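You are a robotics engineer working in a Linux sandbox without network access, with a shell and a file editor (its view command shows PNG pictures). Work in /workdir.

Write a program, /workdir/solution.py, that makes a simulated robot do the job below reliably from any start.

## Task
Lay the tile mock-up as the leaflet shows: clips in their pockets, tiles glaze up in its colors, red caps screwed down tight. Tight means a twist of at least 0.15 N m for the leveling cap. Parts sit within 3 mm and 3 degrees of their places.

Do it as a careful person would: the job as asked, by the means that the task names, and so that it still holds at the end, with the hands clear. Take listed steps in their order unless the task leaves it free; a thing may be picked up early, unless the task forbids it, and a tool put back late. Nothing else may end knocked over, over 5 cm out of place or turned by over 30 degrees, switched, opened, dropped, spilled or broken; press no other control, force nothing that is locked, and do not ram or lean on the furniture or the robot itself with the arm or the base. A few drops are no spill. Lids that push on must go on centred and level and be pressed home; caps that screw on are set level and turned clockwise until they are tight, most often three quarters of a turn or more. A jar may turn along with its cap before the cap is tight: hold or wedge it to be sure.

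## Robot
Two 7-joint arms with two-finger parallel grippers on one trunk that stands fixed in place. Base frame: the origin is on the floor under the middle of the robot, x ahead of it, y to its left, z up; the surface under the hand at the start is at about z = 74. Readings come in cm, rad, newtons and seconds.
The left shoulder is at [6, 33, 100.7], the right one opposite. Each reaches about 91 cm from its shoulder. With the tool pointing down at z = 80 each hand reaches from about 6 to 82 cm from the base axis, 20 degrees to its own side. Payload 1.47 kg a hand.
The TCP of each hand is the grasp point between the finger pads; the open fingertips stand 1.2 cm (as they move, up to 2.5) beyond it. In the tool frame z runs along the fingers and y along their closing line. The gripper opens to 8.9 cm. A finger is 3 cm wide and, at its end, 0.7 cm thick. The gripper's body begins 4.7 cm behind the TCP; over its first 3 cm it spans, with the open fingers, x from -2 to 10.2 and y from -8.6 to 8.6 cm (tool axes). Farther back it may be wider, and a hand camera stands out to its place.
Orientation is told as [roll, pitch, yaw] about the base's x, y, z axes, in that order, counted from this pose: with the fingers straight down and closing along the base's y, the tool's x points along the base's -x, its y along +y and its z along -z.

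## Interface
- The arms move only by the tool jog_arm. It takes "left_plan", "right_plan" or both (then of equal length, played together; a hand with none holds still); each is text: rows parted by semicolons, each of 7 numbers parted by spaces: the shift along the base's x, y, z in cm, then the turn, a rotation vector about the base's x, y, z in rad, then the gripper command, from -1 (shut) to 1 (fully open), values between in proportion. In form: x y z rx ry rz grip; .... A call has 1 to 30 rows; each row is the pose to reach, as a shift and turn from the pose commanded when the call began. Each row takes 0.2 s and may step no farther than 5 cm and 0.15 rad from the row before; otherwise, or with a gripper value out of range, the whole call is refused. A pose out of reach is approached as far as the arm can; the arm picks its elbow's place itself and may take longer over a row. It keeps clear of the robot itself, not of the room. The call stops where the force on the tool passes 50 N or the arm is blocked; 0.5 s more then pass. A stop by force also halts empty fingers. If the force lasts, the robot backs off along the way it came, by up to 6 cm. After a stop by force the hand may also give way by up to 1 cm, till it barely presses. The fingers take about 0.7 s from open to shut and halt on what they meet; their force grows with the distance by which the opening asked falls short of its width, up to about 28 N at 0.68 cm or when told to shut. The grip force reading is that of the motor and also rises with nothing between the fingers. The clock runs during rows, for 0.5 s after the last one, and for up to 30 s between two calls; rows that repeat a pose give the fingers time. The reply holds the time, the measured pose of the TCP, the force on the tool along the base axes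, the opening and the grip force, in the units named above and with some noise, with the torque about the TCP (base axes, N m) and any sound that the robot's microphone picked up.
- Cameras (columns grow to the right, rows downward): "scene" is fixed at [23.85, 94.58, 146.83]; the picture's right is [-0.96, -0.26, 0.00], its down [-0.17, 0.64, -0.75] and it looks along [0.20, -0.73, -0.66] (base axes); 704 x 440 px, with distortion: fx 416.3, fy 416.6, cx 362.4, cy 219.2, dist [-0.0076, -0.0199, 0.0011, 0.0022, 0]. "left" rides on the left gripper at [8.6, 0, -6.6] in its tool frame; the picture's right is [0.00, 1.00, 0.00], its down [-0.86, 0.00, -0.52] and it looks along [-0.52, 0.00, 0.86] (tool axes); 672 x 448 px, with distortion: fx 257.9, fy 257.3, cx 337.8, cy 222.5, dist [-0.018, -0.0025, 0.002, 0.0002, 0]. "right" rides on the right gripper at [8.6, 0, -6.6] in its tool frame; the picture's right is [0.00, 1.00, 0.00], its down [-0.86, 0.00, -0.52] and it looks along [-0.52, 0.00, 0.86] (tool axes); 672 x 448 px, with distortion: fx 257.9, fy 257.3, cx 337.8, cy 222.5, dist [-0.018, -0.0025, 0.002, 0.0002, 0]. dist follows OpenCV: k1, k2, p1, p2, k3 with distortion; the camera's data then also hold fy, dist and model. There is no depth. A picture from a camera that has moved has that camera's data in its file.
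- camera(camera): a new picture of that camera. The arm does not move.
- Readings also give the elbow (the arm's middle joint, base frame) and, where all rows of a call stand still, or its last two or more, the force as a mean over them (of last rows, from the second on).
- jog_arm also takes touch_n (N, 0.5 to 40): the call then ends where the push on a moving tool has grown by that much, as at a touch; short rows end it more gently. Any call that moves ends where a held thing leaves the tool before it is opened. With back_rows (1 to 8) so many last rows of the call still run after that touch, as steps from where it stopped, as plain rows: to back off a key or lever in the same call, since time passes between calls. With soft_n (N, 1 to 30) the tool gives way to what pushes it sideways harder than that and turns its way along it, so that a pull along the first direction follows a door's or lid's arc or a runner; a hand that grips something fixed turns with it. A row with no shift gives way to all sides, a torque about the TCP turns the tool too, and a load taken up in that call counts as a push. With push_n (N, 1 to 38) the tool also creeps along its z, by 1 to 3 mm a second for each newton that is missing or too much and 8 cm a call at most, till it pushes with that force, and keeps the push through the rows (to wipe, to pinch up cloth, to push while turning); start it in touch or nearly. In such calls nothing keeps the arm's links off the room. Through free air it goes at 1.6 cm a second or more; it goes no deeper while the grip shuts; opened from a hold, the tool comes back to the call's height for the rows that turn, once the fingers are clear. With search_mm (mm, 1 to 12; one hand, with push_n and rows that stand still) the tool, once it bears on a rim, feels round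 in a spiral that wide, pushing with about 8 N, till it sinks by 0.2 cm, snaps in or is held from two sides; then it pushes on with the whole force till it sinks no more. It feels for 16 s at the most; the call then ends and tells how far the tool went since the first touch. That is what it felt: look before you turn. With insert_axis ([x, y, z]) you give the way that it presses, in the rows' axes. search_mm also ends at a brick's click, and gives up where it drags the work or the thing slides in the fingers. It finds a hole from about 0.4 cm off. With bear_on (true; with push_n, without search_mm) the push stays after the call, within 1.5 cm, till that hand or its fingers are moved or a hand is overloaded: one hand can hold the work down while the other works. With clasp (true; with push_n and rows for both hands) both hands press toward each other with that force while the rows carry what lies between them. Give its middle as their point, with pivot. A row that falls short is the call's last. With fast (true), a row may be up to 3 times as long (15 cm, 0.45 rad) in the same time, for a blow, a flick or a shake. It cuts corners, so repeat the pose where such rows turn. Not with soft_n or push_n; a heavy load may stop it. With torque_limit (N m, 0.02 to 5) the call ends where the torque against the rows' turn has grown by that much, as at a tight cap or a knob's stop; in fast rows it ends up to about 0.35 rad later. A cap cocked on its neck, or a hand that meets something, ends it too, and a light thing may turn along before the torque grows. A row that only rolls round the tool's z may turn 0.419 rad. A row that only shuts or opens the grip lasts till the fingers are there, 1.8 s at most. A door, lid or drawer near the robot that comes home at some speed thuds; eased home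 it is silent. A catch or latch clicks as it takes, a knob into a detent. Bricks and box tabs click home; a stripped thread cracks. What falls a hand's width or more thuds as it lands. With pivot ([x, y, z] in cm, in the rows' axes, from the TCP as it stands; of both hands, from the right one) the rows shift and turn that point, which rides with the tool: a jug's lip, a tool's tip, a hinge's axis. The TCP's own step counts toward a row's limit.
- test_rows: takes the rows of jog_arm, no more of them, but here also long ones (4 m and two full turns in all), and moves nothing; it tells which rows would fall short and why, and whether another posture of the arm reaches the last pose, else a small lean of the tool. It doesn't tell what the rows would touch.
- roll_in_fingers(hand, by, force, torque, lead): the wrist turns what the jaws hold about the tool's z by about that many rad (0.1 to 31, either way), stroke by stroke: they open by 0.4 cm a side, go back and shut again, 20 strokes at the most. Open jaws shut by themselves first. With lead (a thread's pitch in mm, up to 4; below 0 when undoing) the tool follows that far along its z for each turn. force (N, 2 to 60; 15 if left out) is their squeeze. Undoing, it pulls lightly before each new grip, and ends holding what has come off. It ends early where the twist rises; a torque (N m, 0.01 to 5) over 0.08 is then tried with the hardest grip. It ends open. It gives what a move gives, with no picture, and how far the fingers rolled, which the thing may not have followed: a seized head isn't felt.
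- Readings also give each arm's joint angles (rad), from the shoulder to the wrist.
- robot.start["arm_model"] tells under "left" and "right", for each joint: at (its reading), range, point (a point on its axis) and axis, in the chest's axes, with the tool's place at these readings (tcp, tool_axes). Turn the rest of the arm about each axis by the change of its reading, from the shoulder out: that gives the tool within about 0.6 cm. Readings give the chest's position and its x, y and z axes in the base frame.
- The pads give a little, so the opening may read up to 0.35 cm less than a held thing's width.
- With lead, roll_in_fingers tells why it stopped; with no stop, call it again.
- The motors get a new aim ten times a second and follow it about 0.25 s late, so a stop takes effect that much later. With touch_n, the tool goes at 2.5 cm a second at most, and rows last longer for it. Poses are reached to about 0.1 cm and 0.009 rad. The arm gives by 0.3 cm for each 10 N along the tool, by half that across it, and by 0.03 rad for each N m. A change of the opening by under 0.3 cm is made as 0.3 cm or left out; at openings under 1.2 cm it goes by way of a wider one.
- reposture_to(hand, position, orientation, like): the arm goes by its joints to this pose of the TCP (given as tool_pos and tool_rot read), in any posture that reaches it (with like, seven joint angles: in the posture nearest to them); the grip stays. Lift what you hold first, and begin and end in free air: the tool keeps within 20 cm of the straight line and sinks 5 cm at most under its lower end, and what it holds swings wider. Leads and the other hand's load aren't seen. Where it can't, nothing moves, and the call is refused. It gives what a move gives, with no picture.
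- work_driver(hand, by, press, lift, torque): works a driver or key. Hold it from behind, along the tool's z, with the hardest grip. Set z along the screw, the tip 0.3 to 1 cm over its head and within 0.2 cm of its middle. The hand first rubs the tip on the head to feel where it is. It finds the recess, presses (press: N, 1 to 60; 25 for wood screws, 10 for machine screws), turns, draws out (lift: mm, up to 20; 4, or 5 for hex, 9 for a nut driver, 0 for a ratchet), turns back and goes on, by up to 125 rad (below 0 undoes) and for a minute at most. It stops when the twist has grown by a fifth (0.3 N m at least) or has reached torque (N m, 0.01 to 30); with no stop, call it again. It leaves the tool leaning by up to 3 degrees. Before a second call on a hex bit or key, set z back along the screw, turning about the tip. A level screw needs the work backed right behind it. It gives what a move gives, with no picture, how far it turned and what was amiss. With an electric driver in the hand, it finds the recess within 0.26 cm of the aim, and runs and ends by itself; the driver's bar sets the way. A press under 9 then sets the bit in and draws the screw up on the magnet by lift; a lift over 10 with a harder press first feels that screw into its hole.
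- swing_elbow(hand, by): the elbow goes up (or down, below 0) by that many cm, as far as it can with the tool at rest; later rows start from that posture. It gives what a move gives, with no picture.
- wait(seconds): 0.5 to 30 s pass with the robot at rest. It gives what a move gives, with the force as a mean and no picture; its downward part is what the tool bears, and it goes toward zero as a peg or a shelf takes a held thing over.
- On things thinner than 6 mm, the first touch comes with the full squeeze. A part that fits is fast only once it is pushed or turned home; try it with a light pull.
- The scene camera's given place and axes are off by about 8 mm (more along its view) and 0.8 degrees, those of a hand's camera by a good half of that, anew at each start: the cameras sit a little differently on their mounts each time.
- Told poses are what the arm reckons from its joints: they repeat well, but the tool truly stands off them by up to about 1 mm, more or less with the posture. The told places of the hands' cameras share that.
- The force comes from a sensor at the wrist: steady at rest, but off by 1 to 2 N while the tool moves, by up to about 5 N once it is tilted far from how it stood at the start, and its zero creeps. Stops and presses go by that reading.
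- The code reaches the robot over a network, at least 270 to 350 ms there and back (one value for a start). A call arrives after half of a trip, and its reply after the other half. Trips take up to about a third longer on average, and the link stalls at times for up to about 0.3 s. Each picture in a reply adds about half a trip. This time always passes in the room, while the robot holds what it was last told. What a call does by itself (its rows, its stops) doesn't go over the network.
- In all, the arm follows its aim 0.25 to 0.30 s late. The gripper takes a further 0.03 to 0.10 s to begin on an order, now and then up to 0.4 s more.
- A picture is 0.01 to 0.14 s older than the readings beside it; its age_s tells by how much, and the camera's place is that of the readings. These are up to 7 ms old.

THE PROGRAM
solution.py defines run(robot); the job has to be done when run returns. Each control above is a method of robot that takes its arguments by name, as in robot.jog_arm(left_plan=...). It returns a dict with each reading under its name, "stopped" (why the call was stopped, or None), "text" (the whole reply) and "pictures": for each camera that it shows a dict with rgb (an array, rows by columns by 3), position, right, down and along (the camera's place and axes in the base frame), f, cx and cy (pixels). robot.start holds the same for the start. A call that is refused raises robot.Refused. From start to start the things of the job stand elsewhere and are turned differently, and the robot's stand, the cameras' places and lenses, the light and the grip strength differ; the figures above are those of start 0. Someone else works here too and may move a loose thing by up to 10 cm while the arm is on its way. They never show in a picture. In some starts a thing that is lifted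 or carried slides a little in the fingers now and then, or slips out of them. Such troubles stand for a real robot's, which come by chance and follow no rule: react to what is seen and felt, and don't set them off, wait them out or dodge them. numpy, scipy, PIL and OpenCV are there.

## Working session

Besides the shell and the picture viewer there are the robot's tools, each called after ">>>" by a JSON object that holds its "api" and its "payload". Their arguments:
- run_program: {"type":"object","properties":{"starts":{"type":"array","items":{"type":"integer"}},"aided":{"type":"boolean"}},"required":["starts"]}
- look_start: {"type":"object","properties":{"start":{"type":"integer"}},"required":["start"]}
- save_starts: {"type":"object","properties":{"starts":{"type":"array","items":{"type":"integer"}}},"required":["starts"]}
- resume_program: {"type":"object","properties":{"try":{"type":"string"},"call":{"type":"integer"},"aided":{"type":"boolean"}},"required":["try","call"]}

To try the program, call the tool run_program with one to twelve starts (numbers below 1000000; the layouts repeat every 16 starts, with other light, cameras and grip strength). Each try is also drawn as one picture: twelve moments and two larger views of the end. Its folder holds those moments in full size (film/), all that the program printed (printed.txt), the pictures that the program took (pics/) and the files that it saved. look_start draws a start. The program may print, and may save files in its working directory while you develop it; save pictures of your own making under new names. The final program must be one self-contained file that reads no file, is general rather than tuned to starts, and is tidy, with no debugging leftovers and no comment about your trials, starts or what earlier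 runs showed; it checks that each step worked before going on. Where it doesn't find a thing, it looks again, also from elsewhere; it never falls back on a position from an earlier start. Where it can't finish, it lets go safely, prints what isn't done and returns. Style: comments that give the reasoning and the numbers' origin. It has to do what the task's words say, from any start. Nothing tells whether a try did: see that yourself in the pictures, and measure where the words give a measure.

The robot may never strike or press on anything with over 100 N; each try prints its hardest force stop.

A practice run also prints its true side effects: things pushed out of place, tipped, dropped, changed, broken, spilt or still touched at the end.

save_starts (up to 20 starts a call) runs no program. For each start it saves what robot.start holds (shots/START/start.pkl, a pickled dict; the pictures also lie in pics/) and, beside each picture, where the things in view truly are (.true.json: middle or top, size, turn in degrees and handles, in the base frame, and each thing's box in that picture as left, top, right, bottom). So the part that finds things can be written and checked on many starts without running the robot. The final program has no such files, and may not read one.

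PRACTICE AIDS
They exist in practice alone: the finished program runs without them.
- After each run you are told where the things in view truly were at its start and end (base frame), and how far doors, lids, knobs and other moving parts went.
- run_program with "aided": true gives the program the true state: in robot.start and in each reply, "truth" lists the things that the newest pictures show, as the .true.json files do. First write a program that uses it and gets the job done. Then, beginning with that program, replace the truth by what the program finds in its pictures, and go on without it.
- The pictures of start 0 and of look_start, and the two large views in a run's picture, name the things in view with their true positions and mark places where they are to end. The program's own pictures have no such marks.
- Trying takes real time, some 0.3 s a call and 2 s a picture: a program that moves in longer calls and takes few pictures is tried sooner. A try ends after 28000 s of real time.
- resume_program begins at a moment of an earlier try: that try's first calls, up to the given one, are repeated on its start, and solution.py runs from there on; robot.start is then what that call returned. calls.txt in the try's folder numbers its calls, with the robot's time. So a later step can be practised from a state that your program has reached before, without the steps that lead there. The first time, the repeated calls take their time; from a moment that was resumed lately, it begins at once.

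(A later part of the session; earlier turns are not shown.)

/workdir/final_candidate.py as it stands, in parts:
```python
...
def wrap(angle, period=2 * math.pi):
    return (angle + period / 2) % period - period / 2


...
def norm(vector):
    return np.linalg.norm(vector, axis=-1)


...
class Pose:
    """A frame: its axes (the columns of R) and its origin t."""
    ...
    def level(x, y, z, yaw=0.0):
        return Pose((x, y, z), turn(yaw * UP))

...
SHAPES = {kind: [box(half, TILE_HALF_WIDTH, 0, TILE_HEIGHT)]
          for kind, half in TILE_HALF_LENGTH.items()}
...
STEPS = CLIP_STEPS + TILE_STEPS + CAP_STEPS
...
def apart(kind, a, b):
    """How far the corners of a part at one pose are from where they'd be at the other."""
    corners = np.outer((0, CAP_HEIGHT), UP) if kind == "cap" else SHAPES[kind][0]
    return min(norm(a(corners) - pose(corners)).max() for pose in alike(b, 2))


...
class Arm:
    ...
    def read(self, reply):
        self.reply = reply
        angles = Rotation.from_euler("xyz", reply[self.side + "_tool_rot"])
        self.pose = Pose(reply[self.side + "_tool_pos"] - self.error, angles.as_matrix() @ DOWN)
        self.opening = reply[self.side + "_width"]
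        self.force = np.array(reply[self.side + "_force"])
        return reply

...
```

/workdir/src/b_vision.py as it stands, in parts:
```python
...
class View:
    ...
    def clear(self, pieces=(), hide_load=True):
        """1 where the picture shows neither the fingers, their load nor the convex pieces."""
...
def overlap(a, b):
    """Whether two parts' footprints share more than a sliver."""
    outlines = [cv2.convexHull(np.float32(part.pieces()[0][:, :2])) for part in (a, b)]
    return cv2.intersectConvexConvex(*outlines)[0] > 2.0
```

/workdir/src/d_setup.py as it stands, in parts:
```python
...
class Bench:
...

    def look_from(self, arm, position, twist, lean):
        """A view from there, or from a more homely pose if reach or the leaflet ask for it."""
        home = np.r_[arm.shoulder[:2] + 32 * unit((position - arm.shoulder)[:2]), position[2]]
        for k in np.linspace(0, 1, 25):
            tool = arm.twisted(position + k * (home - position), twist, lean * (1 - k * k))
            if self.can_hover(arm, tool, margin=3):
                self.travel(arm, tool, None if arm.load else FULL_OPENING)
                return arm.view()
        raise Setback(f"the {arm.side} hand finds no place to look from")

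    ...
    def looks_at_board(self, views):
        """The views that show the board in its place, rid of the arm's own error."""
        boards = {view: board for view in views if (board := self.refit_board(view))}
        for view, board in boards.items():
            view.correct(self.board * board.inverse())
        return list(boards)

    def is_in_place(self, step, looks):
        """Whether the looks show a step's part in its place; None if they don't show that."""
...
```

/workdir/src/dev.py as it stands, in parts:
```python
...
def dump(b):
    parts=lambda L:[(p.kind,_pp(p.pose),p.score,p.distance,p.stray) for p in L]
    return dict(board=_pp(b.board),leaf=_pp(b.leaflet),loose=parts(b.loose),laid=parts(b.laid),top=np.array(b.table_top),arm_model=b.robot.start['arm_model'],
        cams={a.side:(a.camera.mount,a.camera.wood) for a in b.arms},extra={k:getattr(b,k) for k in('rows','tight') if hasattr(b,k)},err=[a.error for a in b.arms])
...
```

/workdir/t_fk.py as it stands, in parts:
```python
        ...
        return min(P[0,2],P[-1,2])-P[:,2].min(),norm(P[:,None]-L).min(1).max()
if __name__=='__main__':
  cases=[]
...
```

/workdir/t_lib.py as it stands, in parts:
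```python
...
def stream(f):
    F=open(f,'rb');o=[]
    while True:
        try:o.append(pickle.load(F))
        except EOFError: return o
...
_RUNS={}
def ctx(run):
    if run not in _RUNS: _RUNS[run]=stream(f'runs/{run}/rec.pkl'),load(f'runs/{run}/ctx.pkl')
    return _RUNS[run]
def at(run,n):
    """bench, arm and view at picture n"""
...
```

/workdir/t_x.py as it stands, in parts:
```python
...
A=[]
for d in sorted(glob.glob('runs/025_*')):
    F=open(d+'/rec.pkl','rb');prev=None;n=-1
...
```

```bash
cd /workdir; cat src/dev.py | cut -c1-220; cat replay.py; python3 - <<'E'
exec(open('t_lib.py').read())
S=stream('runs/033_start16/rec.pkl')
r=S[148][2]
print(S[148][:2], r.keys())
for t in r['truth']: print(t)
E
```

```text
import pickle as _pk, time as _time, traceback as _tb
_LOG=open('log.txt','w')
def log(*a): print(*a,file=_LOG,flush=True)
def fp(p): return '(%.2f %.2f %.2f y%.1f t%.1f)'%(*p.t,math.degrees(p.yaw),math.degrees(p.tilt))
_STD=('stopped','text','clock','truth','pictures','chest position','chest axes','taken')
class Rec:
    def __init__(s,r): s.r=r;s.start=r.start;s.Refused=r.Refused;s.n=0;s.f=open('rec.pkl','wb');s.truth=r.start.get('truth');_pk.dump(('start',{},dict(r.start)),s.f)
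    def __getattr__(s,name):
        def call(**kw):
            try: r=getattr(s.r,name)(**kw)
            except s.r.Refused as e: log('REFUSED',name,kw,e);raise
            s.n+=1;_pk.dump((name,kw,dict(r)),s.f);s.f.flush();s.truth=r.get('truth',s.truth)
            ex={k:v for k,v in r.items() if k not in _STD and not k.startswith(('left_','right_')) and 'joints allow' not in k and 'as much as was asked' not in str(v)}
            if name in('camera','test_rows'): log('  #%d'%s.n,name,kw.get('camera',''),ex or '');return r
            h='left' if 'left_plan' in kw or kw.get('hand')=='left' else 'right' if name!='wait' else getattr(s,'h','left');s.h=h
            log('  #%d %.0fs'%(s.n,r['clock']),name[:4],h[0],{k:v for k,v in kw.items() if 'plan' not in k and k!='hand'} or '',r[h+'_tool_pos'],r[h+'_tool_rot'],'F',r[h+'_force'],'M',r[h+'_moment'],'w',r[h+'_width'],'el
            return r
        return call
def _pp(p): return None if p is None else (p.t,p.R)
def _up(p): return None if p is None else Pose(*p)
def dump(b):
    parts=lambda L:[(p.kind,_pp(p.pose),p.score,p.distance,p.stray) for p in L]
    return dict(board=_pp(b.board),leaf=_pp(b.leaflet),loose=parts(b.loose),laid=parts(b.laid),top=np.array(b.table_top),arm_model=b.robot.start['arm_model'],
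        cams={a.side:(a.camera.mount,a.camera.wood) for a in b.arms},extra={k:getattr(b,k) for k in('rows','tight') if hasattr(b,k)},err=[a.error for a in b.arms])
def undump(b,S):
    parts=lambda L:[Part(k,_up(p),*r) for k,p,*r in L]
    b.board,b.leaflet,b.loose,b.laid,b.table_top=_up(S['board']),_up(S['leaf']),parts(S['loose']),parts(S['laid']),list(S['top'])
    b.laid[:]=[min(STEPS,key=lambda s:norm(s.pose.t-p.pose.t)) for p in b.laid]
    for a in b.arms: a.camera.mount,a.camera.wood=S['cams'][a.side];a.camera.calibrated=True
    for k,v in S.get('extra',{}).items(): setattr(b,k,v)
    for a,e in zip(b.arms,S.get('err',())): a.allow_for(e-a.error)
def fparts(L): return ' '.join('%s%s s%.2f%s;'%(p.kind[:2],fp(p.pose),p.score,' STRAY'*p.stray) for p in L)
_CTX={};_BENCH=[]
_bi=Bench.__init__
def _init(s,robot): _BENCH[:]=[s];_bi(s,robot)
Bench.__init__=_init
_av=Arm.view
def _view(s,reply=None):
    if reply is not None and s.side not in reply.get('pictures',{}): return None
    v=_av(s,reply)
    if reply is None:
        import sys
        st=dump(_BENCH[0]);st.pop('arm_model')
        _CTX[s.robot.n]=dict(st,side=s.side,tool=_pp(s.pose),opening=s.opening,load=s.load and s.load._replace(pose=_pp(s.load.pose))._asdict(),caller=sys._getframe(1).f_code.co_name)
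        _pk.dump(_CTX,open('ctx.pkl','wb'))
    return v
Arm.view=_view
"""replay.py RUN...: re-runs a run's own solution.py on its recorded replies, saving the context of each view in ctx.pkl"""
import pickle,sys,os,tempfile
def stream(f):
    F=open(f,'rb');o=[]
    while True:
        try:o.append(pickle.load(F))
        except EOFError: return o
for run in sys.argv[1:]:
    d=os.path.abspath('/workdir/runs/'+run);S=stream(d+'/rec.pkl');os.chdir(tempfile.mkdtemp())
    class R:
        start=S[0][2];n=0
        class Refused(Exception):pass
        def __getattr__(s,name):
            def call(**kw):
                s.n+=1;assert S[s.n][0]==name,(s.n,name,S[s.n][0]);return S[s.n][2]
            return call
    G={};exec(open(d+'/solution.py').read(),G);r=R();ctx={};B=[]
    bi=G['Bench'].__init__
    def init(s,robot): bi(s,robot);B.append(s)
    G['Bench'].__init__=init
    av=G['Arm'].view
    def view(s,reply=None):
        v=av(s,reply)
        if reply is None:
            st=G['dump'](B[0]);st.pop('arm_model');st.pop('top')
            ctx[r.n]=dict(st,side=s.side,tool=G['_pp'](s.pose),opening=s.opening,load=s.load and s.load._replace(pose=G['_pp'](s.load.pose))._asdict(),caller=sys._getframe(1).f_code.co_name)
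        return v
    G['Arm'].view=view
    G['run'](r);pickle.dump(ctx,open(d+'/ctx.pkl','wb'));print(run,len(ctx),r.n,len(S))
('camera', {'camera': 'right'}) dict_keys(['stopped', 'text', 'taken', 'truth', 'pictures'])
{'name': 'mock-up board', 'centre': [44.6, 6.5, 74.9], 'size': [34.0, 26.2, 1.8], 'yaw': -89.0, 'tilt': 0, 'foot_top_z': [74.0, 75.8]}
{'name': 'half tile', 'centre': [51.2, -47.1, 74.5], 'size': [7.2, 5.0, 1.0], 'yaw': 1.0, 'tilt': 0, 'foot_top_z': [74.0, 75.0]}
{'name': 'wall tile', 'centre': [62.9, 49.0, 74.5], 'size': [15.0, 5.0, 1.0], 'yaw': -100.0, 'tilt': 0, 'foot_top_z': [74.0, 75.0]}
{'name': 'half tile', 'centre': [28.9, -16.6, 74.5], 'size': [7.2, 5.0, 1.0], 'yaw': -144.0, 'tilt': 0, 'foot_top_z': [74.0, 75.0]}
{'name': 'wall tile', 'centre': [54.2, 29.5, 74.5], 'size': [15.0, 5.0, 1.0], 'yaw': -5.0, 'tilt': 0, 'foot_top_z': [74.0, 75.0]}
{'name': 'wall tile', 'centre': [48.3, 41.2, 74.5], 'size': [15.0, 5.0, 1.0], 'yaw': -3.0, 'tilt': 0, 'foot_top_z': [74.0, 75.0]}
{'name': 'half tile', 'centre': [65.0, -24.1, 74.5], 'size': [7.2, 5.0, 1.0], 'yaw': -54.0, 'tilt': 0, 'foot_top_z': [74.0, 75.0]}
{'name': 'wall tile', 'centre': [33.1, 28.9, 74.5], 'size': [15.0, 5.0, 1.0], 'yaw': 3.0, 'tilt': 0, 'foot_top_z': [74.0, 75.0]}
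{'name': 'half tile', 'centre': [53.4, 17.6, 76.1], 'size': [7.2, 5.0, 1.0], 'yaw': -89.0, 'tilt': 3, 'foot_top_z': [75.4, 76.8]}
{'name': 'wall tile', 'centre': [30.6, 42.0, 74.5], 'size': [15.0, 5.0, 1.0], 'yaw': -178.0, 'tilt': 0, 'foot_top_z': [74.0, 75.0]}
{'name': 'wall tile', 'centre': [40.3, 57.2, 74.5], 'size': [15.0, 5.0, 1.0], 'yaw': 92.0, 'tilt': 0, 'foot_top_z': [74.0, 75.0]}
{'name': 'leveling clip', 'centre': [50.8, -5.0, 76.9], 'size': [3.0, 3.4, 3.9], 'yaw': -89.0, 'tilt': 0, 'foot_top_z': [75.0, 78.9]}
{'name': 'leveling clip', 'centre': [39.5, 18.0, 76.9], 'size': [3.0, 3.4, 3.9], 'yaw': 91.0, 'tilt': 0, 'foot_top_z': [75.0, 78.9]}
{'name': 'leveling clip', 'centre': [39.8, 2.5, 76.9], 'size': [3.0, 3.4, 3.9], 'yaw': -90.0, 'tilt': 0, 'foot_top_z': [75.0, 78.9]}
{'name': 'leveling clip', 'centre': [50.6, 10.5, 76.9], 'size': [3.0, 3.4, 3.9], 'yaw': 91.0, 'tilt': 0, 'foot_top_z': [75.0, 78.9]}
{'name': 'leveling cap', 'centre': [27.0, -6.6, 75.3], 'size': [4.2, 4.0, 2.7], 'yaw': 161.0, 'tilt': 0, 'foot_top_z': [74.0, 76.7]}
```

```bash
cd /workdir; grep -n "^def \|^class \|    def " src/b_vision.py src/b_stray.py src/a_head.py | cut -c1-140; awk '/^def trace/,/^def board_edges|^def part_edges/' src/b_vision.py | head -120
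```

```text
src/b_vision.py:11:def sample(image, pixels):
src/b_vision.py:18:def fill_hull(mask, pixels, value=1):
src/b_vision.py:23:def grown(mask, pixels):
src/b_vision.py:28:def told_pose(picture):
src/b_vision.py:33:class Camera:
src/b_vision.py:36:    def __init__(self):
src/b_vision.py:42:class View:
src/b_vision.py:45:    def __init__(self, picture, camera, tool=None, opening=None, load=()):
src/b_vision.py:55:    def project(self, points):
src/b_vision.py:68:    def correct(self, change):
src/b_vision.py:73:    def channel(self, name):
src/b_vision.py:80:    def clear(self, pieces=(), hide_load=True):
src/b_vision.py:95:class Plan:
src/b_vision.py:98:    def __init__(self, view, low, high, z, step, pieces=()):
src/b_vision.py:107:    def cells(self, points):
src/b_vision.py:113:    def covered(self, pieces):
src/b_vision.py:120:def tint(rgb):
src/b_vision.py:136:def straight_edge(start, end, bright, channel, spacing=0.5):
src/b_vision.py:144:def rectangle_edges(half_x, half_y, z, channel, spacing=0.5, hole=False):
src/b_vision.py:153:def round_edge(radius, z, channel, hole=False):
src/b_vision.py:160:def joined(edges):
src/b_vision.py:164:def some(edges, keep):
src/b_vision.py:168:def placed(edges, pose):
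src/b_vision.py:173:def behind(points, eye, piece, margin=0.12):
src/b_vision.py:175:    def flat(p):
src/b_vision.py:183:def part_edges(kind, eye):
src/b_vision.py:209:def board_edges(eye, pockets=POCKETS):
src/b_vision.py:237:def trace(view, edges, clear, reach):
src/b_vision.py:256:    def slopes(name, rows):
src/b_vision.py:280:def solve(misfit, x, spread, scale):
src/b_vision.py:299:def fit_edges(sights, guess, edges_from, spread, reaches=(6, 3, 2)):
src/b_vision.py:316:        def misfit(step):
src/b_vision.py:335:def fit_part(sights, part, spread=LYING, reaches=(6, 3, 2)):
src/b_vision.py:342:def fit_board(view, guess, spread, laid=(), reaches=(6, 3, 2)):
src/b_vision.py:347:    def edges_from(eye):
src/b_vision.py:360:def calibrate(views, board, height_spread):
src/b_vision.py:378:    def misfit(x):
src/b_vision.py:406:def correlate(image, kernel):
src/b_vision.py:410:def search_board(view, floor, laid):
src/b_vision.py:415:    def lines(grey, seen):
src/b_vision.py:421:    def cells(points):
src/b_vision.py:453:def leaflet_pattern():
src/b_vision.py:467:def search_leaflet(view, table):
src/b_vision.py:473:    def scores(places):
src/b_vision.py:498:def leaflet_pieces(pose):
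src/b_vision.py:508:def wood_tint(view, board):
src/b_vision.py:515:def colour_maps(plan, board, known=()):
src/b_vision.py:547:class Search(Plan):
src/b_vision.py:550:    def __init__(self, view, board, height, hidden):
src/b_vision.py:559:    def masks(self, part, corner=(0, 0), shape=None):
src/b_vision.py:570:    def share(self, name, mask):
src/b_vision.py:574:    def is_gone(self, part):
src/b_vision.py:580:    def match(self, kind, place):
src/b_vision.py:607:    def has_colour(self, part):
src/b_vision.py:618:    def refined(self, part):
src/b_vision.py:631:    def parts(self, known=()):
src/b_vision.py:657:def overlap(a, b):
src/b_stray.py:9:def box_skin(half, middle, spacing):
src/b_stray.py:23:def skin(kind):
src/b_stray.py:41:def rest_attitudes(kind):
src/b_stray.py:47:def leaders(places, scores, count, crowd):
src/b_stray.py:56:class Hunt:
src/b_stray.py:63:    def __init__(self, kind, place, views, board, known, hidden):
src/b_stray.py:79:    def weigh(self, plan, board, known):
src/b_stray.py:97:    def scores(self, middles, turns):
src/b_stray.py:117:    def draw_middles(self, plan, evidence, random, count):
src/b_stray.py:130:    def candidates(self):
src/b_stray.py:155:    def contrast(self, part):
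src/b_stray.py:165:    def refined(self, part):
src/b_stray.py:177:    def part(self):
src/a_head.py:22:def turn(vector):
src/a_head.py:27:def turn_vector(matrix):
src/a_head.py:31:def wrap(angle, period=2 * math.pi):
src/a_head.py:35:def ramp(value, zero, one):
src/a_head.py:40:def norm(vector):
src/a_head.py:44:def unit(vector):
src/a_head.py:48:class Pose:
src/a_head.py:51:    def __init__(self, t=(0, 0, 0), R=np.eye(3)):
src/a_head.py:55:    def level(x, y, z, yaw=0.0):
src/a_head.py:58:    def __call__(self, points):
src/a_head.py:61:    def local(self, points):
src/a_head.py:64:    def __mul__(self, other):
src/a_head.py:67:    def inverse(self):
src/a_head.py:70:    def shifted(self, shift):
src/a_head.py:73:    def nudged(self, step):
src/a_head.py:78:    def yaw(self):
src/a_head.py:83:    def tilt(self):
src/a_head.py:87:def mean_pose(poses):
src/a_head.py:92:def box(half_x, half_y, bottom, top):
src/a_head.py:96:def circle(radius, z, count=24):
src/a_head.py:156:class Part:
src/a_head.py:157:    def __init__(self, kind, pose, score=1.0, distance=0.0, stray=False):
src/a_head.py:162:    def pieces(self):
src/a_head.py:173:def alike(pose, turns):
src/a_head.py:177:def apart(kind, a, b):
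src/a_head.py:183:def finger_length(opening):
src/a_head.py:191:def finger_pieces(opening):
def trace(view, edges, clear, reach):
    """Looks across each expected edge point, reach px to either side, for the real edge.

    Returns the places found, the directions looked along, which points are in view and at
    which of them an edge was found.
    """
    pixels = view.project(edges.points)
    along = view.project(edges.points + 0.02 * edges.along) - pixels
    along /= norm(along)[:, None] + 1e-9
    across = along[:, ::-1] * (-1, 1)
    bright = view.project(edges.points + 0.02 * edges.bright) - pixels
    across *= np.sign((bright * across).sum(1))[:, None]
    offsets = np.arange(-reach - 1, reach + 1.01, 0.25)
    line = pixels[:, None] + across[:, None] * offsets[:, None]
    free = sample(clear, line) > 0.99
    middle = len(offsets) // 2
    in_view = free[:, middle - 4:middle + 5].all(1)
    offsets = offsets[2:-2]

    def slopes(name, rows):
        profile = sum(sample(view.channel(name), line[rows] + k * along[rows, None])
                      for k in (-1, 0, 1)) / 3
        return (profile[:, 4:] - profile[:, :-4]) * (free[rows, 4:] & free[rows, :-4])

    slope = np.zeros((len(pixels), len(offsets)), np.float32)
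    for name in np.unique(edges.channel):
        rows = edges.channel == name
        slope[rows] = own = slopes(name, rows)
        if name in TILES:    # under glare a glaze has the edge of a white one
            glare = slopes("white", rows)
            slope[rows] = np.where((glare.max(1) > 2 * own.max(1) + 4)[:, None], glare, own)
    peak = (slope * np.exp(-0.5 * (offsets / reach) ** 2))[:, 1:-1].argmax(1) + 1
    rows = np.arange(len(peak))
    for _ in range(2):      # the weighting shifts a peak a little, so climb to the true one
        peak = np.clip(peak + np.argmax([slope[rows, peak + k] for k in (-1, 0, 1)], 0) - 1,
                       1, len(offsets) - 2)
    before, top, after = (slope[rows, peak + k] for k in (-1, 0, 1))
    fine = np.clip(0.5 * (before - after) / np.minimum(before - 2 * top + after, -1e-6), -1, 1)
    # 4 grey levels a pixel is well over the grain and the wood's own figure.
    found = in_view & (top > 4) & (top >= np.maximum(before, after))
    return pixels + across * (offsets[peak] + 0.25 * fine)[:, None], across, in_view, found


def solve(misfit, x, spread, scale):
    """Robust least squares of a misfit in pixels, with x held near 0 by a prior spread.

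    Entries with a spread of 0 stay as they are.
    """
    x, free = np.array(x, float), np.flatnonzero(spread)
    prior = np.diag(np.asarray(spread, float)[free] ** -2.0)
    first = misfit(x)
    jacobian = np.stack([(misfit(x + 1e-4 * step) - first) / 1e-4
                         for step in np.eye(len(x))[free]], 1)
    for _ in range(4):
        residual = misfit(x)
        # Neighbouring points share their errors, so each counts as good to 1 px only.
        weighted = jacobian.T / (1 + (residual / scale) ** 2) ** 2
        x[free] -= np.linalg.solve(weighted @ jacobian + prior,
                                   weighted @ residual + prior @ x[free])
    return x


def fit_edges(sights, guess, edges_from, spread, reaches=(6, 3, 2)):
    """Moves a pose, within a prior spread in its own axes, till its edges match the pictures.

    sights are pairs of a view and its mask of what is clear.
    """
    x = np.zeros(6)
    for reach in reaches:
        pose, traces = guess.nudged(x), []
        for view, clear in sights:
            edges = edges_from(pose.local(view.pose.t))
            pixels, across, in_view, found = trace(view, placed(edges, pose), clear, reach)
            traces.append((view, some(edges, in_view), pixels[in_view], across[in_view],
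                           found[in_view]))
        found = np.concatenate([found for *_, found in traces])
        if found.sum() < 8:
            return Fit(guess, 0.0, int(found.sum()), len(found))

        def misfit(step):
            pose = guess.nudged(step)
            return np.concatenate([((view.project(pose(edges.points)) - pixels) * across).sum(1)
                                   for view, edges, pixels, across, _ in traces])[found]

        x = solve(misfit, x, spread, max(0.8, reach / 2))
    # An edge is borne out within a pixel or, from nearby, within the parts' 1 mm of play.
    play = np.concatenate([0.1 * view.focal[0] / norm(pose(edges.points) - view.pose.t)
                           for view, edges, *_ in traces])
    found[found] = abs(misfit(x)) < np.clip(play[found], 1, 2)
    # Edges that run one way would still match if the thing were shifted along them.
    across = np.concatenate([abs(edges.along[:, 0]) < 0.7 for _, edges, *_ in traces])
    shares = [found[group].mean() + 0.2 for group in (across, ~across) if group.sum() > 7]
    return Fit(guess.nudged(x), min([found.mean(), *shares]), int(found.sum()), len(found))


LYING = (0.5, 0.5, 0, 0, 0, 0.2)    # prior spread of a part that lies flat at a known height


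def fit_part(sights, part, spread=LYING, reaches=(6, 3, 2)):
    spread = np.array(spread, float)
    if part.kind == "cap":
        spread[5] = 0               # it is round
    return fit_edges(sights, part.pose, lambda eye: part_edges(part.kind, eye), spread, reaches)


def fit_board(view, guess, spread, laid=(), reaches=(6, 3, 2)):
    """laid are the parts that sit on the board, with their poses in its frame."""
    empty = [pocket for pocket in POCKETS
             if all(norm(part.pose.t[:2] - pocket) > 1 for part in laid)]

    def edges_from(eye):
        # The parts have some play, so only every other one of their points is taken.
        edges = joined([board_edges(eye, empty)] + [
            placed(some(part_edges(part.kind, part.pose.local(eye)), np.s_[::2]), part.pose)
            for part in laid if part.kind != "cap"])
        for piece in (piece for part in laid for piece in part.pieces()):
            lower = edges.points[:, 2] < piece[:, 2].max() - 0.3
            edges = some(edges, ~(lower & behind(edges.points, eye, piece)))
        return edges
```

```bash
cd /workdir; cat src/b_stray.py; sed -n '/^def apart/,/^def overlap/p' src/*.py | head -30
```

```text
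# --------------------------------------------------------------------------------------
# Finding a part that has fallen, and so may lie anyhow and on anything
# --------------------------------------------------------------------------------------

TOPPLED = 1.0                       # tilted by more, a clip or a cap has fallen over


def box_skin(half, middle, spacing):
    """Rows of point, outward normal and area for the faces of a box."""
    rows = []
    for axis, side in product(range(3), (-1, 1)):
        counts = np.ceil(2 * np.array(half) / spacing).astype(int)
        counts[axis] = 1
        spans = [(2 * np.arange(n) + 1 - n) / n * size for n, size in zip(counts, half)]
        spans[axis] = [side * half[axis]]
        area = 4 * np.prod(half) / half[axis] / counts.prod()
        normal = side * np.eye(3)[axis]
        rows += [(*np.add(point, middle), *normal, area) for point in product(*spans)]
    return np.array(rows)


def skin(kind):
    """Rows of point, outward normal and area for the faces that have a part's colour."""
    if kind == "clip":
        stem = (CLIP_HEIGHT - PLATE_HEIGHT) / 2
        return np.r_[box_skin((*PLATE_HALF, PLATE_HEIGHT / 2), PLATE_HEIGHT / 2 * UP, 0.6),
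                     box_skin((*STEM_HALF, stem), (CLIP_HEIGHT - stem) * UP, 0.7)]
    if kind == "cap":
        outline = np.array([(CAP_BORE, 0), (CAP_BODY, 0), (CAP_FLANGE, 0), (CAP_FLANGE, CAP_RIM),
                            (CAP_BODY, CAP_CONE), (CAP_BODY, 1.4), (CAP_BODY, 2.05),
                            (CAP_BODY, CAP_HEIGHT), (CAP_BORE, CAP_HEIGHT)])
        return np.vstack([np.c_[circle(*(a + b) / 2, 16), circle(*unit(b - a)[::-1] * (1, -1), 16),
                                np.full(16, math.pi * (a + b)[0] * norm(b - a) / 16)]
                          for a, b in zip(outline, outline[1:])])
    faces = box_skin((TILE_HALF_LENGTH[kind], TILE_HALF_WIDTH, TILE_HEIGHT / 2),
                     TILE_HEIGHT / 2 * UP, 0.75)
    return faces[faces[:, 5] > 0]


def rest_attitudes(kind):
    """The turns in which a part comes to rest: upright, or on its rim and its top."""
    return {"clip": [(0, 0, 0), (1.97, 0, 0), (0, 1.81, 0)],
            "cap": [(0, 0, 0), (1.83, 0, 0), (math.pi, 0, 0)]}.get(kind, [(0, 0, 0)])


def leaders(places, scores, count, crowd):
    """The indices of the best scores, with no more than a crowd of them within 2.5 cm."""
    chosen = []
    for index in np.argsort(-scores):
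        if len(chosen) < count and (norm(places[chosen] - places[index]) < 2.5).sum() < crowd:
            chosen.append(index)
    return chosen


class Hunt:
    """The search for one part round a place, in views from several sides.

    A pose scores by how much of the part's colour its outline takes in, less what else it
    takes in. Where known parts explain the colour, it counts neither way.
    """

    def __init__(self, kind, place, views, board, known, hidden):
        self.kind = kind
        self.middle = max(piece[:, 2].max() for piece in SHAPES[kind]) / 3 * UP
        self.skin = skin(kind) - (*self.middle, 0, 0, 0, 0)
        self.plans = [Plan(view, place[:2] - 19, place[:2] + 19, board.t[2], 0.14, hidden)
                      for view in views]
        self.evidence = [self.weigh(plan, board, known) for plan in self.plans]
        # The ground's height; within 3 mm of a step it may be that of either side.
        plan = self.plans[0]
        ground = np.full_like(plan.seen, board.t[2] - BOARD_FLOOR)
        pieces = [piece for part in known for piece in part.pieces() if part.pose.tilt < 0.1]
        for piece in sorted([board(BOARD_SHAPE)] + pieces, key=lambda piece: piece[:, 2].max()):
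            fill_hull(ground, (piece[:, :2] - plan.low) / plan.step, piece[:, 2].max())
        kernel = np.ones((5, 5))
        self.ground = np.dstack([cv2.erode(ground, kernel), cv2.dilate(ground, kernel)])

    def weigh(self, plan, board, known):
        maps = colour_maps(plan, board, [piece for part in known for piece in part.pieces()])
        whites = ("white", "clip")
        kinds = whites if self.kind in whites else (self.kind,)
        explained = plan.covered(piece for part in known if part.kind in kinds
                                 for piece in part.pieces())
        evidence = 2 * maps[self.kind] - 1
        if self.kind in whites:     # the trim and the label are light, too
            x, y = np.moveaxis(abs(board.local(plan.points)[..., :2]), -1, 0)
            rim = np.maximum(x - 15.3, y - 10.8)
            explained[(0 < rim) & ((rim < 1.0) | (rim < 2.8) & (x < LABEL_X))] = 1
        elif self.kind != "cap":    # glare
            evidence = np.minimum(evidence + maps["white"], 1)
        if self.kind == "clip":     # nothing of a clip is 4 cm wide
            explained |= cv2.morphologyEx(np.uint8(evidence > 0), cv2.MORPH_OPEN, np.ones((29, 29)))
        evidence[(grown(explained, 2) > 0) & (evidence > 0)] = 0
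        return cv2.GaussianBlur(evidence * plan.seen, (0, 0), 1.2)

    def scores(self, middles, turns):
        """For each pose, the evidence within its outline and that outline's size."""
        matrices = turns.as_matrix().transpose(0, 2, 1)
        points = self.skin[:, :3] @ matrices + middles[:, None]
        normals = self.skin[:, 3:6] @ matrices
        # Faces of a clip that don't look up take on the colour of the ground.
        areas = self.skin[:, 6] * (ramp(normals[..., 2], 0.1, 0.4) if self.kind == "clip" else 1)
        total, size = 0, 1e-9
        for plan, evidence in zip(self.plans, self.evidence):
            rays = plan.view.pose.t - points
            angles = areas * np.maximum((rays * normals).sum(2), 0) / norm(rays) ** 3
            total = total + (angles * sample(evidence, plan.cells(points))).sum(1)
            size = size + angles.sum(1)
        # A part neither sinks into what is under it nor floats, though a rib may bear it.
        ground = sample(self.ground, (points[..., :2] - plan.low) / plan.step)
        over_low, over_high = (points[..., 2:] - ground).min(1).T
        rest = TILE_HEIGHT if self.kind in TILES else 0      # only its top is listed
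        amiss = np.maximum(rest - 0.45 - over_low, 0) + np.maximum(over_high - rest - 0.5, 0)
        return total - 0.5 * amiss * size, size

    def draw_middles(self, plan, evidence, random, count):
        """Random places at which the part's middle would show on a patch of its colour."""
        patches = np.uint8(cv2.blur(evidence, (5, 5)) > 0.3)
        if not patches.any():
            return np.zeros((0, 3))
        _, blobs, stats, _ = cv2.connectedComponentsWithStats(patches)
        # A patch that is bigger than the part, like the floor, gets no more draws.
        areas = stats[blobs[blobs > 0], cv2.CC_STAT_AREA] * plan.step ** 2
        odds = 1 / np.maximum(areas, self.skin[:, 6].sum() / 2)
        spots = random.choice(plan.points[blobs > 0], count, p=odds / odds.sum())
        rays = plan.view.pose.t - spots
        return spots + rays / rays[:, 2:] * random.uniform(-1, 2.5, (count, 1))

    def candidates(self):
        """Poses drawn at random over the part's colour, and then climbing to their peaks."""
        random = np.random.default_rng(0)
        middles = np.vstack([self.draw_middles(plan, evidence, random, 800)
                             for plan, evidence in zip(self.plans, self.evidence)])
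        if not len(middles):
            return []
        turns = (Rotation.from_rotvec(random.uniform(-math.pi, math.pi, (len(middles), 1)) * UP)
                 * Rotation.from_rotvec(random.choice(rest_attitudes(self.kind), len(middles))))
        score, _ = self.scores(middles, turns)
        # A far corner moves as much by a turn as by a shift.
        turn_step = np.array([0.5, 0.5, 1]) / norm(self.skin[:, :3]).max()
        for keep, step in zip(np.geomspace(150, 24, 28).astype(int), np.geomspace(0.8, 0.03, 28)):
            parents = np.repeat(leaders(middles, score, keep, keep // 6), 12)
            noise = random.normal(0, step, (len(parents), 6))
            noise *= random.random(noise.shape) < 0.6
            noise[::12] = 0
            middles = middles[parents] + noise[:, :3]
            turns = Rotation.from_rotvec(noise[:, 3:] * turn_step) * turns[parents]
            score, size = self.scores(middles, turns)
            best = score.reshape(-1, 12).argmax(1) + np.arange(0, len(score), 12)
            middles, turns, score, size = middles[best], turns[best], score[best], size[best]
        return [Part(self.kind, Pose(middles[i], turns[i].as_matrix()) * Pose(-self.middle),
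                     score[i] / size[i]) for i in leaders(middles, score, 12, 2)]

    def contrast(self, part):
        """By how much (0 to 1) the part stands out from its surroundings in two of the views."""
        contrasts = [0.0, 0.0]
        for plan, evidence in zip(self.plans, self.evidence):
            inside = plan.covered(part.pieces())
            around = (grown(inside, 6) - grown(inside, 2)) * plan.seen
            if (inside * plan.seen).sum() > 0.5 * inside.sum() and around.sum() > 20:
                contrasts.append(-(evidence * around).sum() / around.sum())
        return float(ramp(sorted(contrasts)[-2], 0.0, 0.5))

    def refined(self, part):
        """An upright part fitted to its edges, which also tell whether it is really there."""
        if part.pose.tilt > TOPPLED:
            return Part(self.kind, part.pose, part.score * self.contrast(part))
        sights = [plan.sight for plan in self.plans]
        turns = (0, math.pi / 2) if self.kind == "clip" else (0,)
        fit = max((fit_part(sights, Part(self.kind, part.pose * Pose.level(0, 0, 0, yaw)),
                            (0.5, 0.5, 0.5, 0.2, 0.2, 0.2), (8, 5, 3, 2)) for yaw in turns),
                  key=lambda fit: fit.share)
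        total, size = self.scores(fit.pose([self.middle]), Rotation.from_matrix([fit.pose.R]))
        return Part(self.kind, fit.pose, float(ramp(total[0] / size[0], -0.2, 0.4)) * fit.share)

    def part(self):
        """The part that suits the views best, or None."""
        best = max(map(self.refined, self.candidates()), key=lambda part: part.score, default=None)
        return best if best and best.score > 0.45 else None

def apart(kind, a, b):
    """How far the corners of a part at one pose are from where they'd be at the other."""
    corners = np.outer((0, CAP_HEIGHT), UP) if kind == "cap" else SHAPES[kind][0]
    return min(norm(a(corners) - pose(corners)).max() for pose in alike(b, 2))


def finger_length(opening):
    """How far the fingertips stand beyond the TCP.

    The fingers swing on 5.5 cm links, which gives the 1.2 cm (open) to 2.5 cm of the data.
    """
    return 2.5 - 5.5 + math.sqrt(5.5 ** 2 - (opening / 2 - 0.9) ** 2)


def finger_pieces(opening):
    """The fingers, their links and the palm in the tool's frame, as its camera sees them."""
    tip, half = finger_length(opening), opening / 2
    pad = [(half, tip), (half + 0.8, tip), (half, tip - 4.2), (half + 1.5, tip - 4.2)]
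    link = [(half, tip - 4.0), (half + 1.6, tip - 3.6), (half + 3.3, tip - 5.5),
            (half + 3.3, -6.0), (half - 1.0, -6.0)]
    return [np.array([(x, side * y, z) for y, z in outline for x in (-1.55, 1.55)])
            for outline in (pad, link) for side in (-1, 1)] + [box(3.8, 4.0, -5.2, -4.6)]



# --------------------------------------------------------------------------------------
# Finding a part that has fallen, and so may lie anyhow and on anything
# --------------------------------------------------------------------------------------

TOPPLED = 1.0                       # tilted by more, a clip or a cap has fallen over
```

```bash
cd /workdir; nproc; free -g | head -2; ls runs/025_start7 runs/033_start16; cat > t_pl2.py <<'E'
exec(open('t_lib.py').read())
import multiprocessing as mp
def log(*a): pass
def true_off(S,n,step):
    T=S[n][2].get('truth') or []
    B=[t for t in T if 'board' in t['name']]
    if not B: return None
    B=B[0];bp=Pose.level(*B['centre'][:2],B['foot_top_z'][0]+1.4,math.radians(B['yaw']))*Pose((0,0.6,0))
    name={'clip':'clip','cap':'cap'}.get(step.kind,'tile');h=max(q[:,2].max() for q in SHAPES[step.kind])/2
    c=(bp*step.pose)((0,0,h));L=[t for t in T if name in t['name']]
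    if not L: return (9,0,0,0)
    t=min(L,key=lambda t:norm(t['centre']-c));d=t['centre']-c
    return (float(norm(d[:2])),float(d[2]),0 if name=='cap' else float(abs(math.degrees(wrap(math.radians(t['yaw'])-bp.yaw,math.pi)))),t['tilt'])
def groups(run):
    S,C=ctx(run);ns=sorted(C);k=0
    while k<len(ns):
        c=C[ns[k]]
        if c['caller']=='inspect': yield [ns[k]]
        elif c['caller']=='look_from' and c['laid'] and k+2<len(ns) and all(C[m]['caller']=='look_from' and C[m]['side']==c['side'] for m in ns[k:k+3]) and np.ptp([C[m]['tool'][0][2] for m in ns[k:k+3]])<1 and c['tool'][0][2]<88.5:
            yield ns[k:k+3];k+=2
        k+=1
def work(run):
    cv2.setNumThreads(1);out=[]
    S,C=ctx(run)
    for g in groups(run):
        vs=[at(run,n) for n in g];b=vs[0][0];looks=b.looks_at_board([v[2] for v in vs])
        cur=next((s for s in STEPS if s not in b.laid),None)
        steps=[cur] if len(g)==1 else [s for s in b.laid if not any(o.pose.t[2]>s.pose.t[2] and overlap(s,o) for o in b.laid)]+[cur]
        for s in steps:
            if s is None: continue
            F=[];global fit_part
            fp0=fit_part
            def fit_part(sights,part,*a):
                f=fp0(sights,part,*a);F.append((f,part,len(sights)));return f
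            b.is_in_place(s,looks);fit_part=fp0
            if not F: continue
            f,part,k=F[0]
            out.append(dict(run=run,g=g,step=STEPS.index(s),kind=s.kind,cur=s is cur,k=k,share=float(f.share),ap=float(apart(s.kind,f.pose,part.pose)),n=f.in_view,
              d=float(norm((part.pose.t-vs[len(vs)//2][1].pose.t)[:2])),true=true_off(S,g[len(g)//2],s),stray=any(p.stray for p in b.loose)))
    _RUNS.clear();return out
if __name__=='__main__':
    runs=[os.path.basename(d) for d in sorted(glob.glob('runs/025_*')+glob.glob('runs/033_*'))]
    with mp.Pool(4,maxtasksperchild=1) as P: R=sum(P.map(work,runs,1),[])
    pickle.dump(R,open('pl2.pkl','wb'));print(len(R))
E
sed -i '2s/.*/import multiprocessing as mp,os/' t_pl2.py; time timeout 570 python3 t_pl2.py
```

```text
2
               total        used        free      shared  buff/cache   available
Mem:               3           0           3           0           0           3
runs/025_start7:
calls.txt
ctx.pkl
film
film.png
log.txt
pics
printed.txt
rec.pkl
solution.py
state0.pkl
state1.pkl
state10.pkl
state11.pkl
state12.pkl
state13.pkl
state14.pkl
state15.pkl
state16.pkl
state17.pkl
state2.pkl
state3.pkl
state4.pkl
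state5.pkl
state6.pkl
state7.pkl
state8.pkl
state9.pkl

runs/033_start16:
calls.txt
ctx.pkl
film
film.png
log.txt
pics
printed.txt
rec.pkl
solution.py
state0.pkl
state1.pkl
state10.pkl
state11.pkl
state12.pkl
state13.pkl
state14.pkl
state15.pkl
state16.pkl
state17.pkl
state2.pkl
state3.pkl
state4.pkl
state5.pkl
state6.pkl
state7.pkl
state8.pkl
state9.pkl
1486
real	0m37.168s
user	1m7.608s
sys	0m5.037s
```

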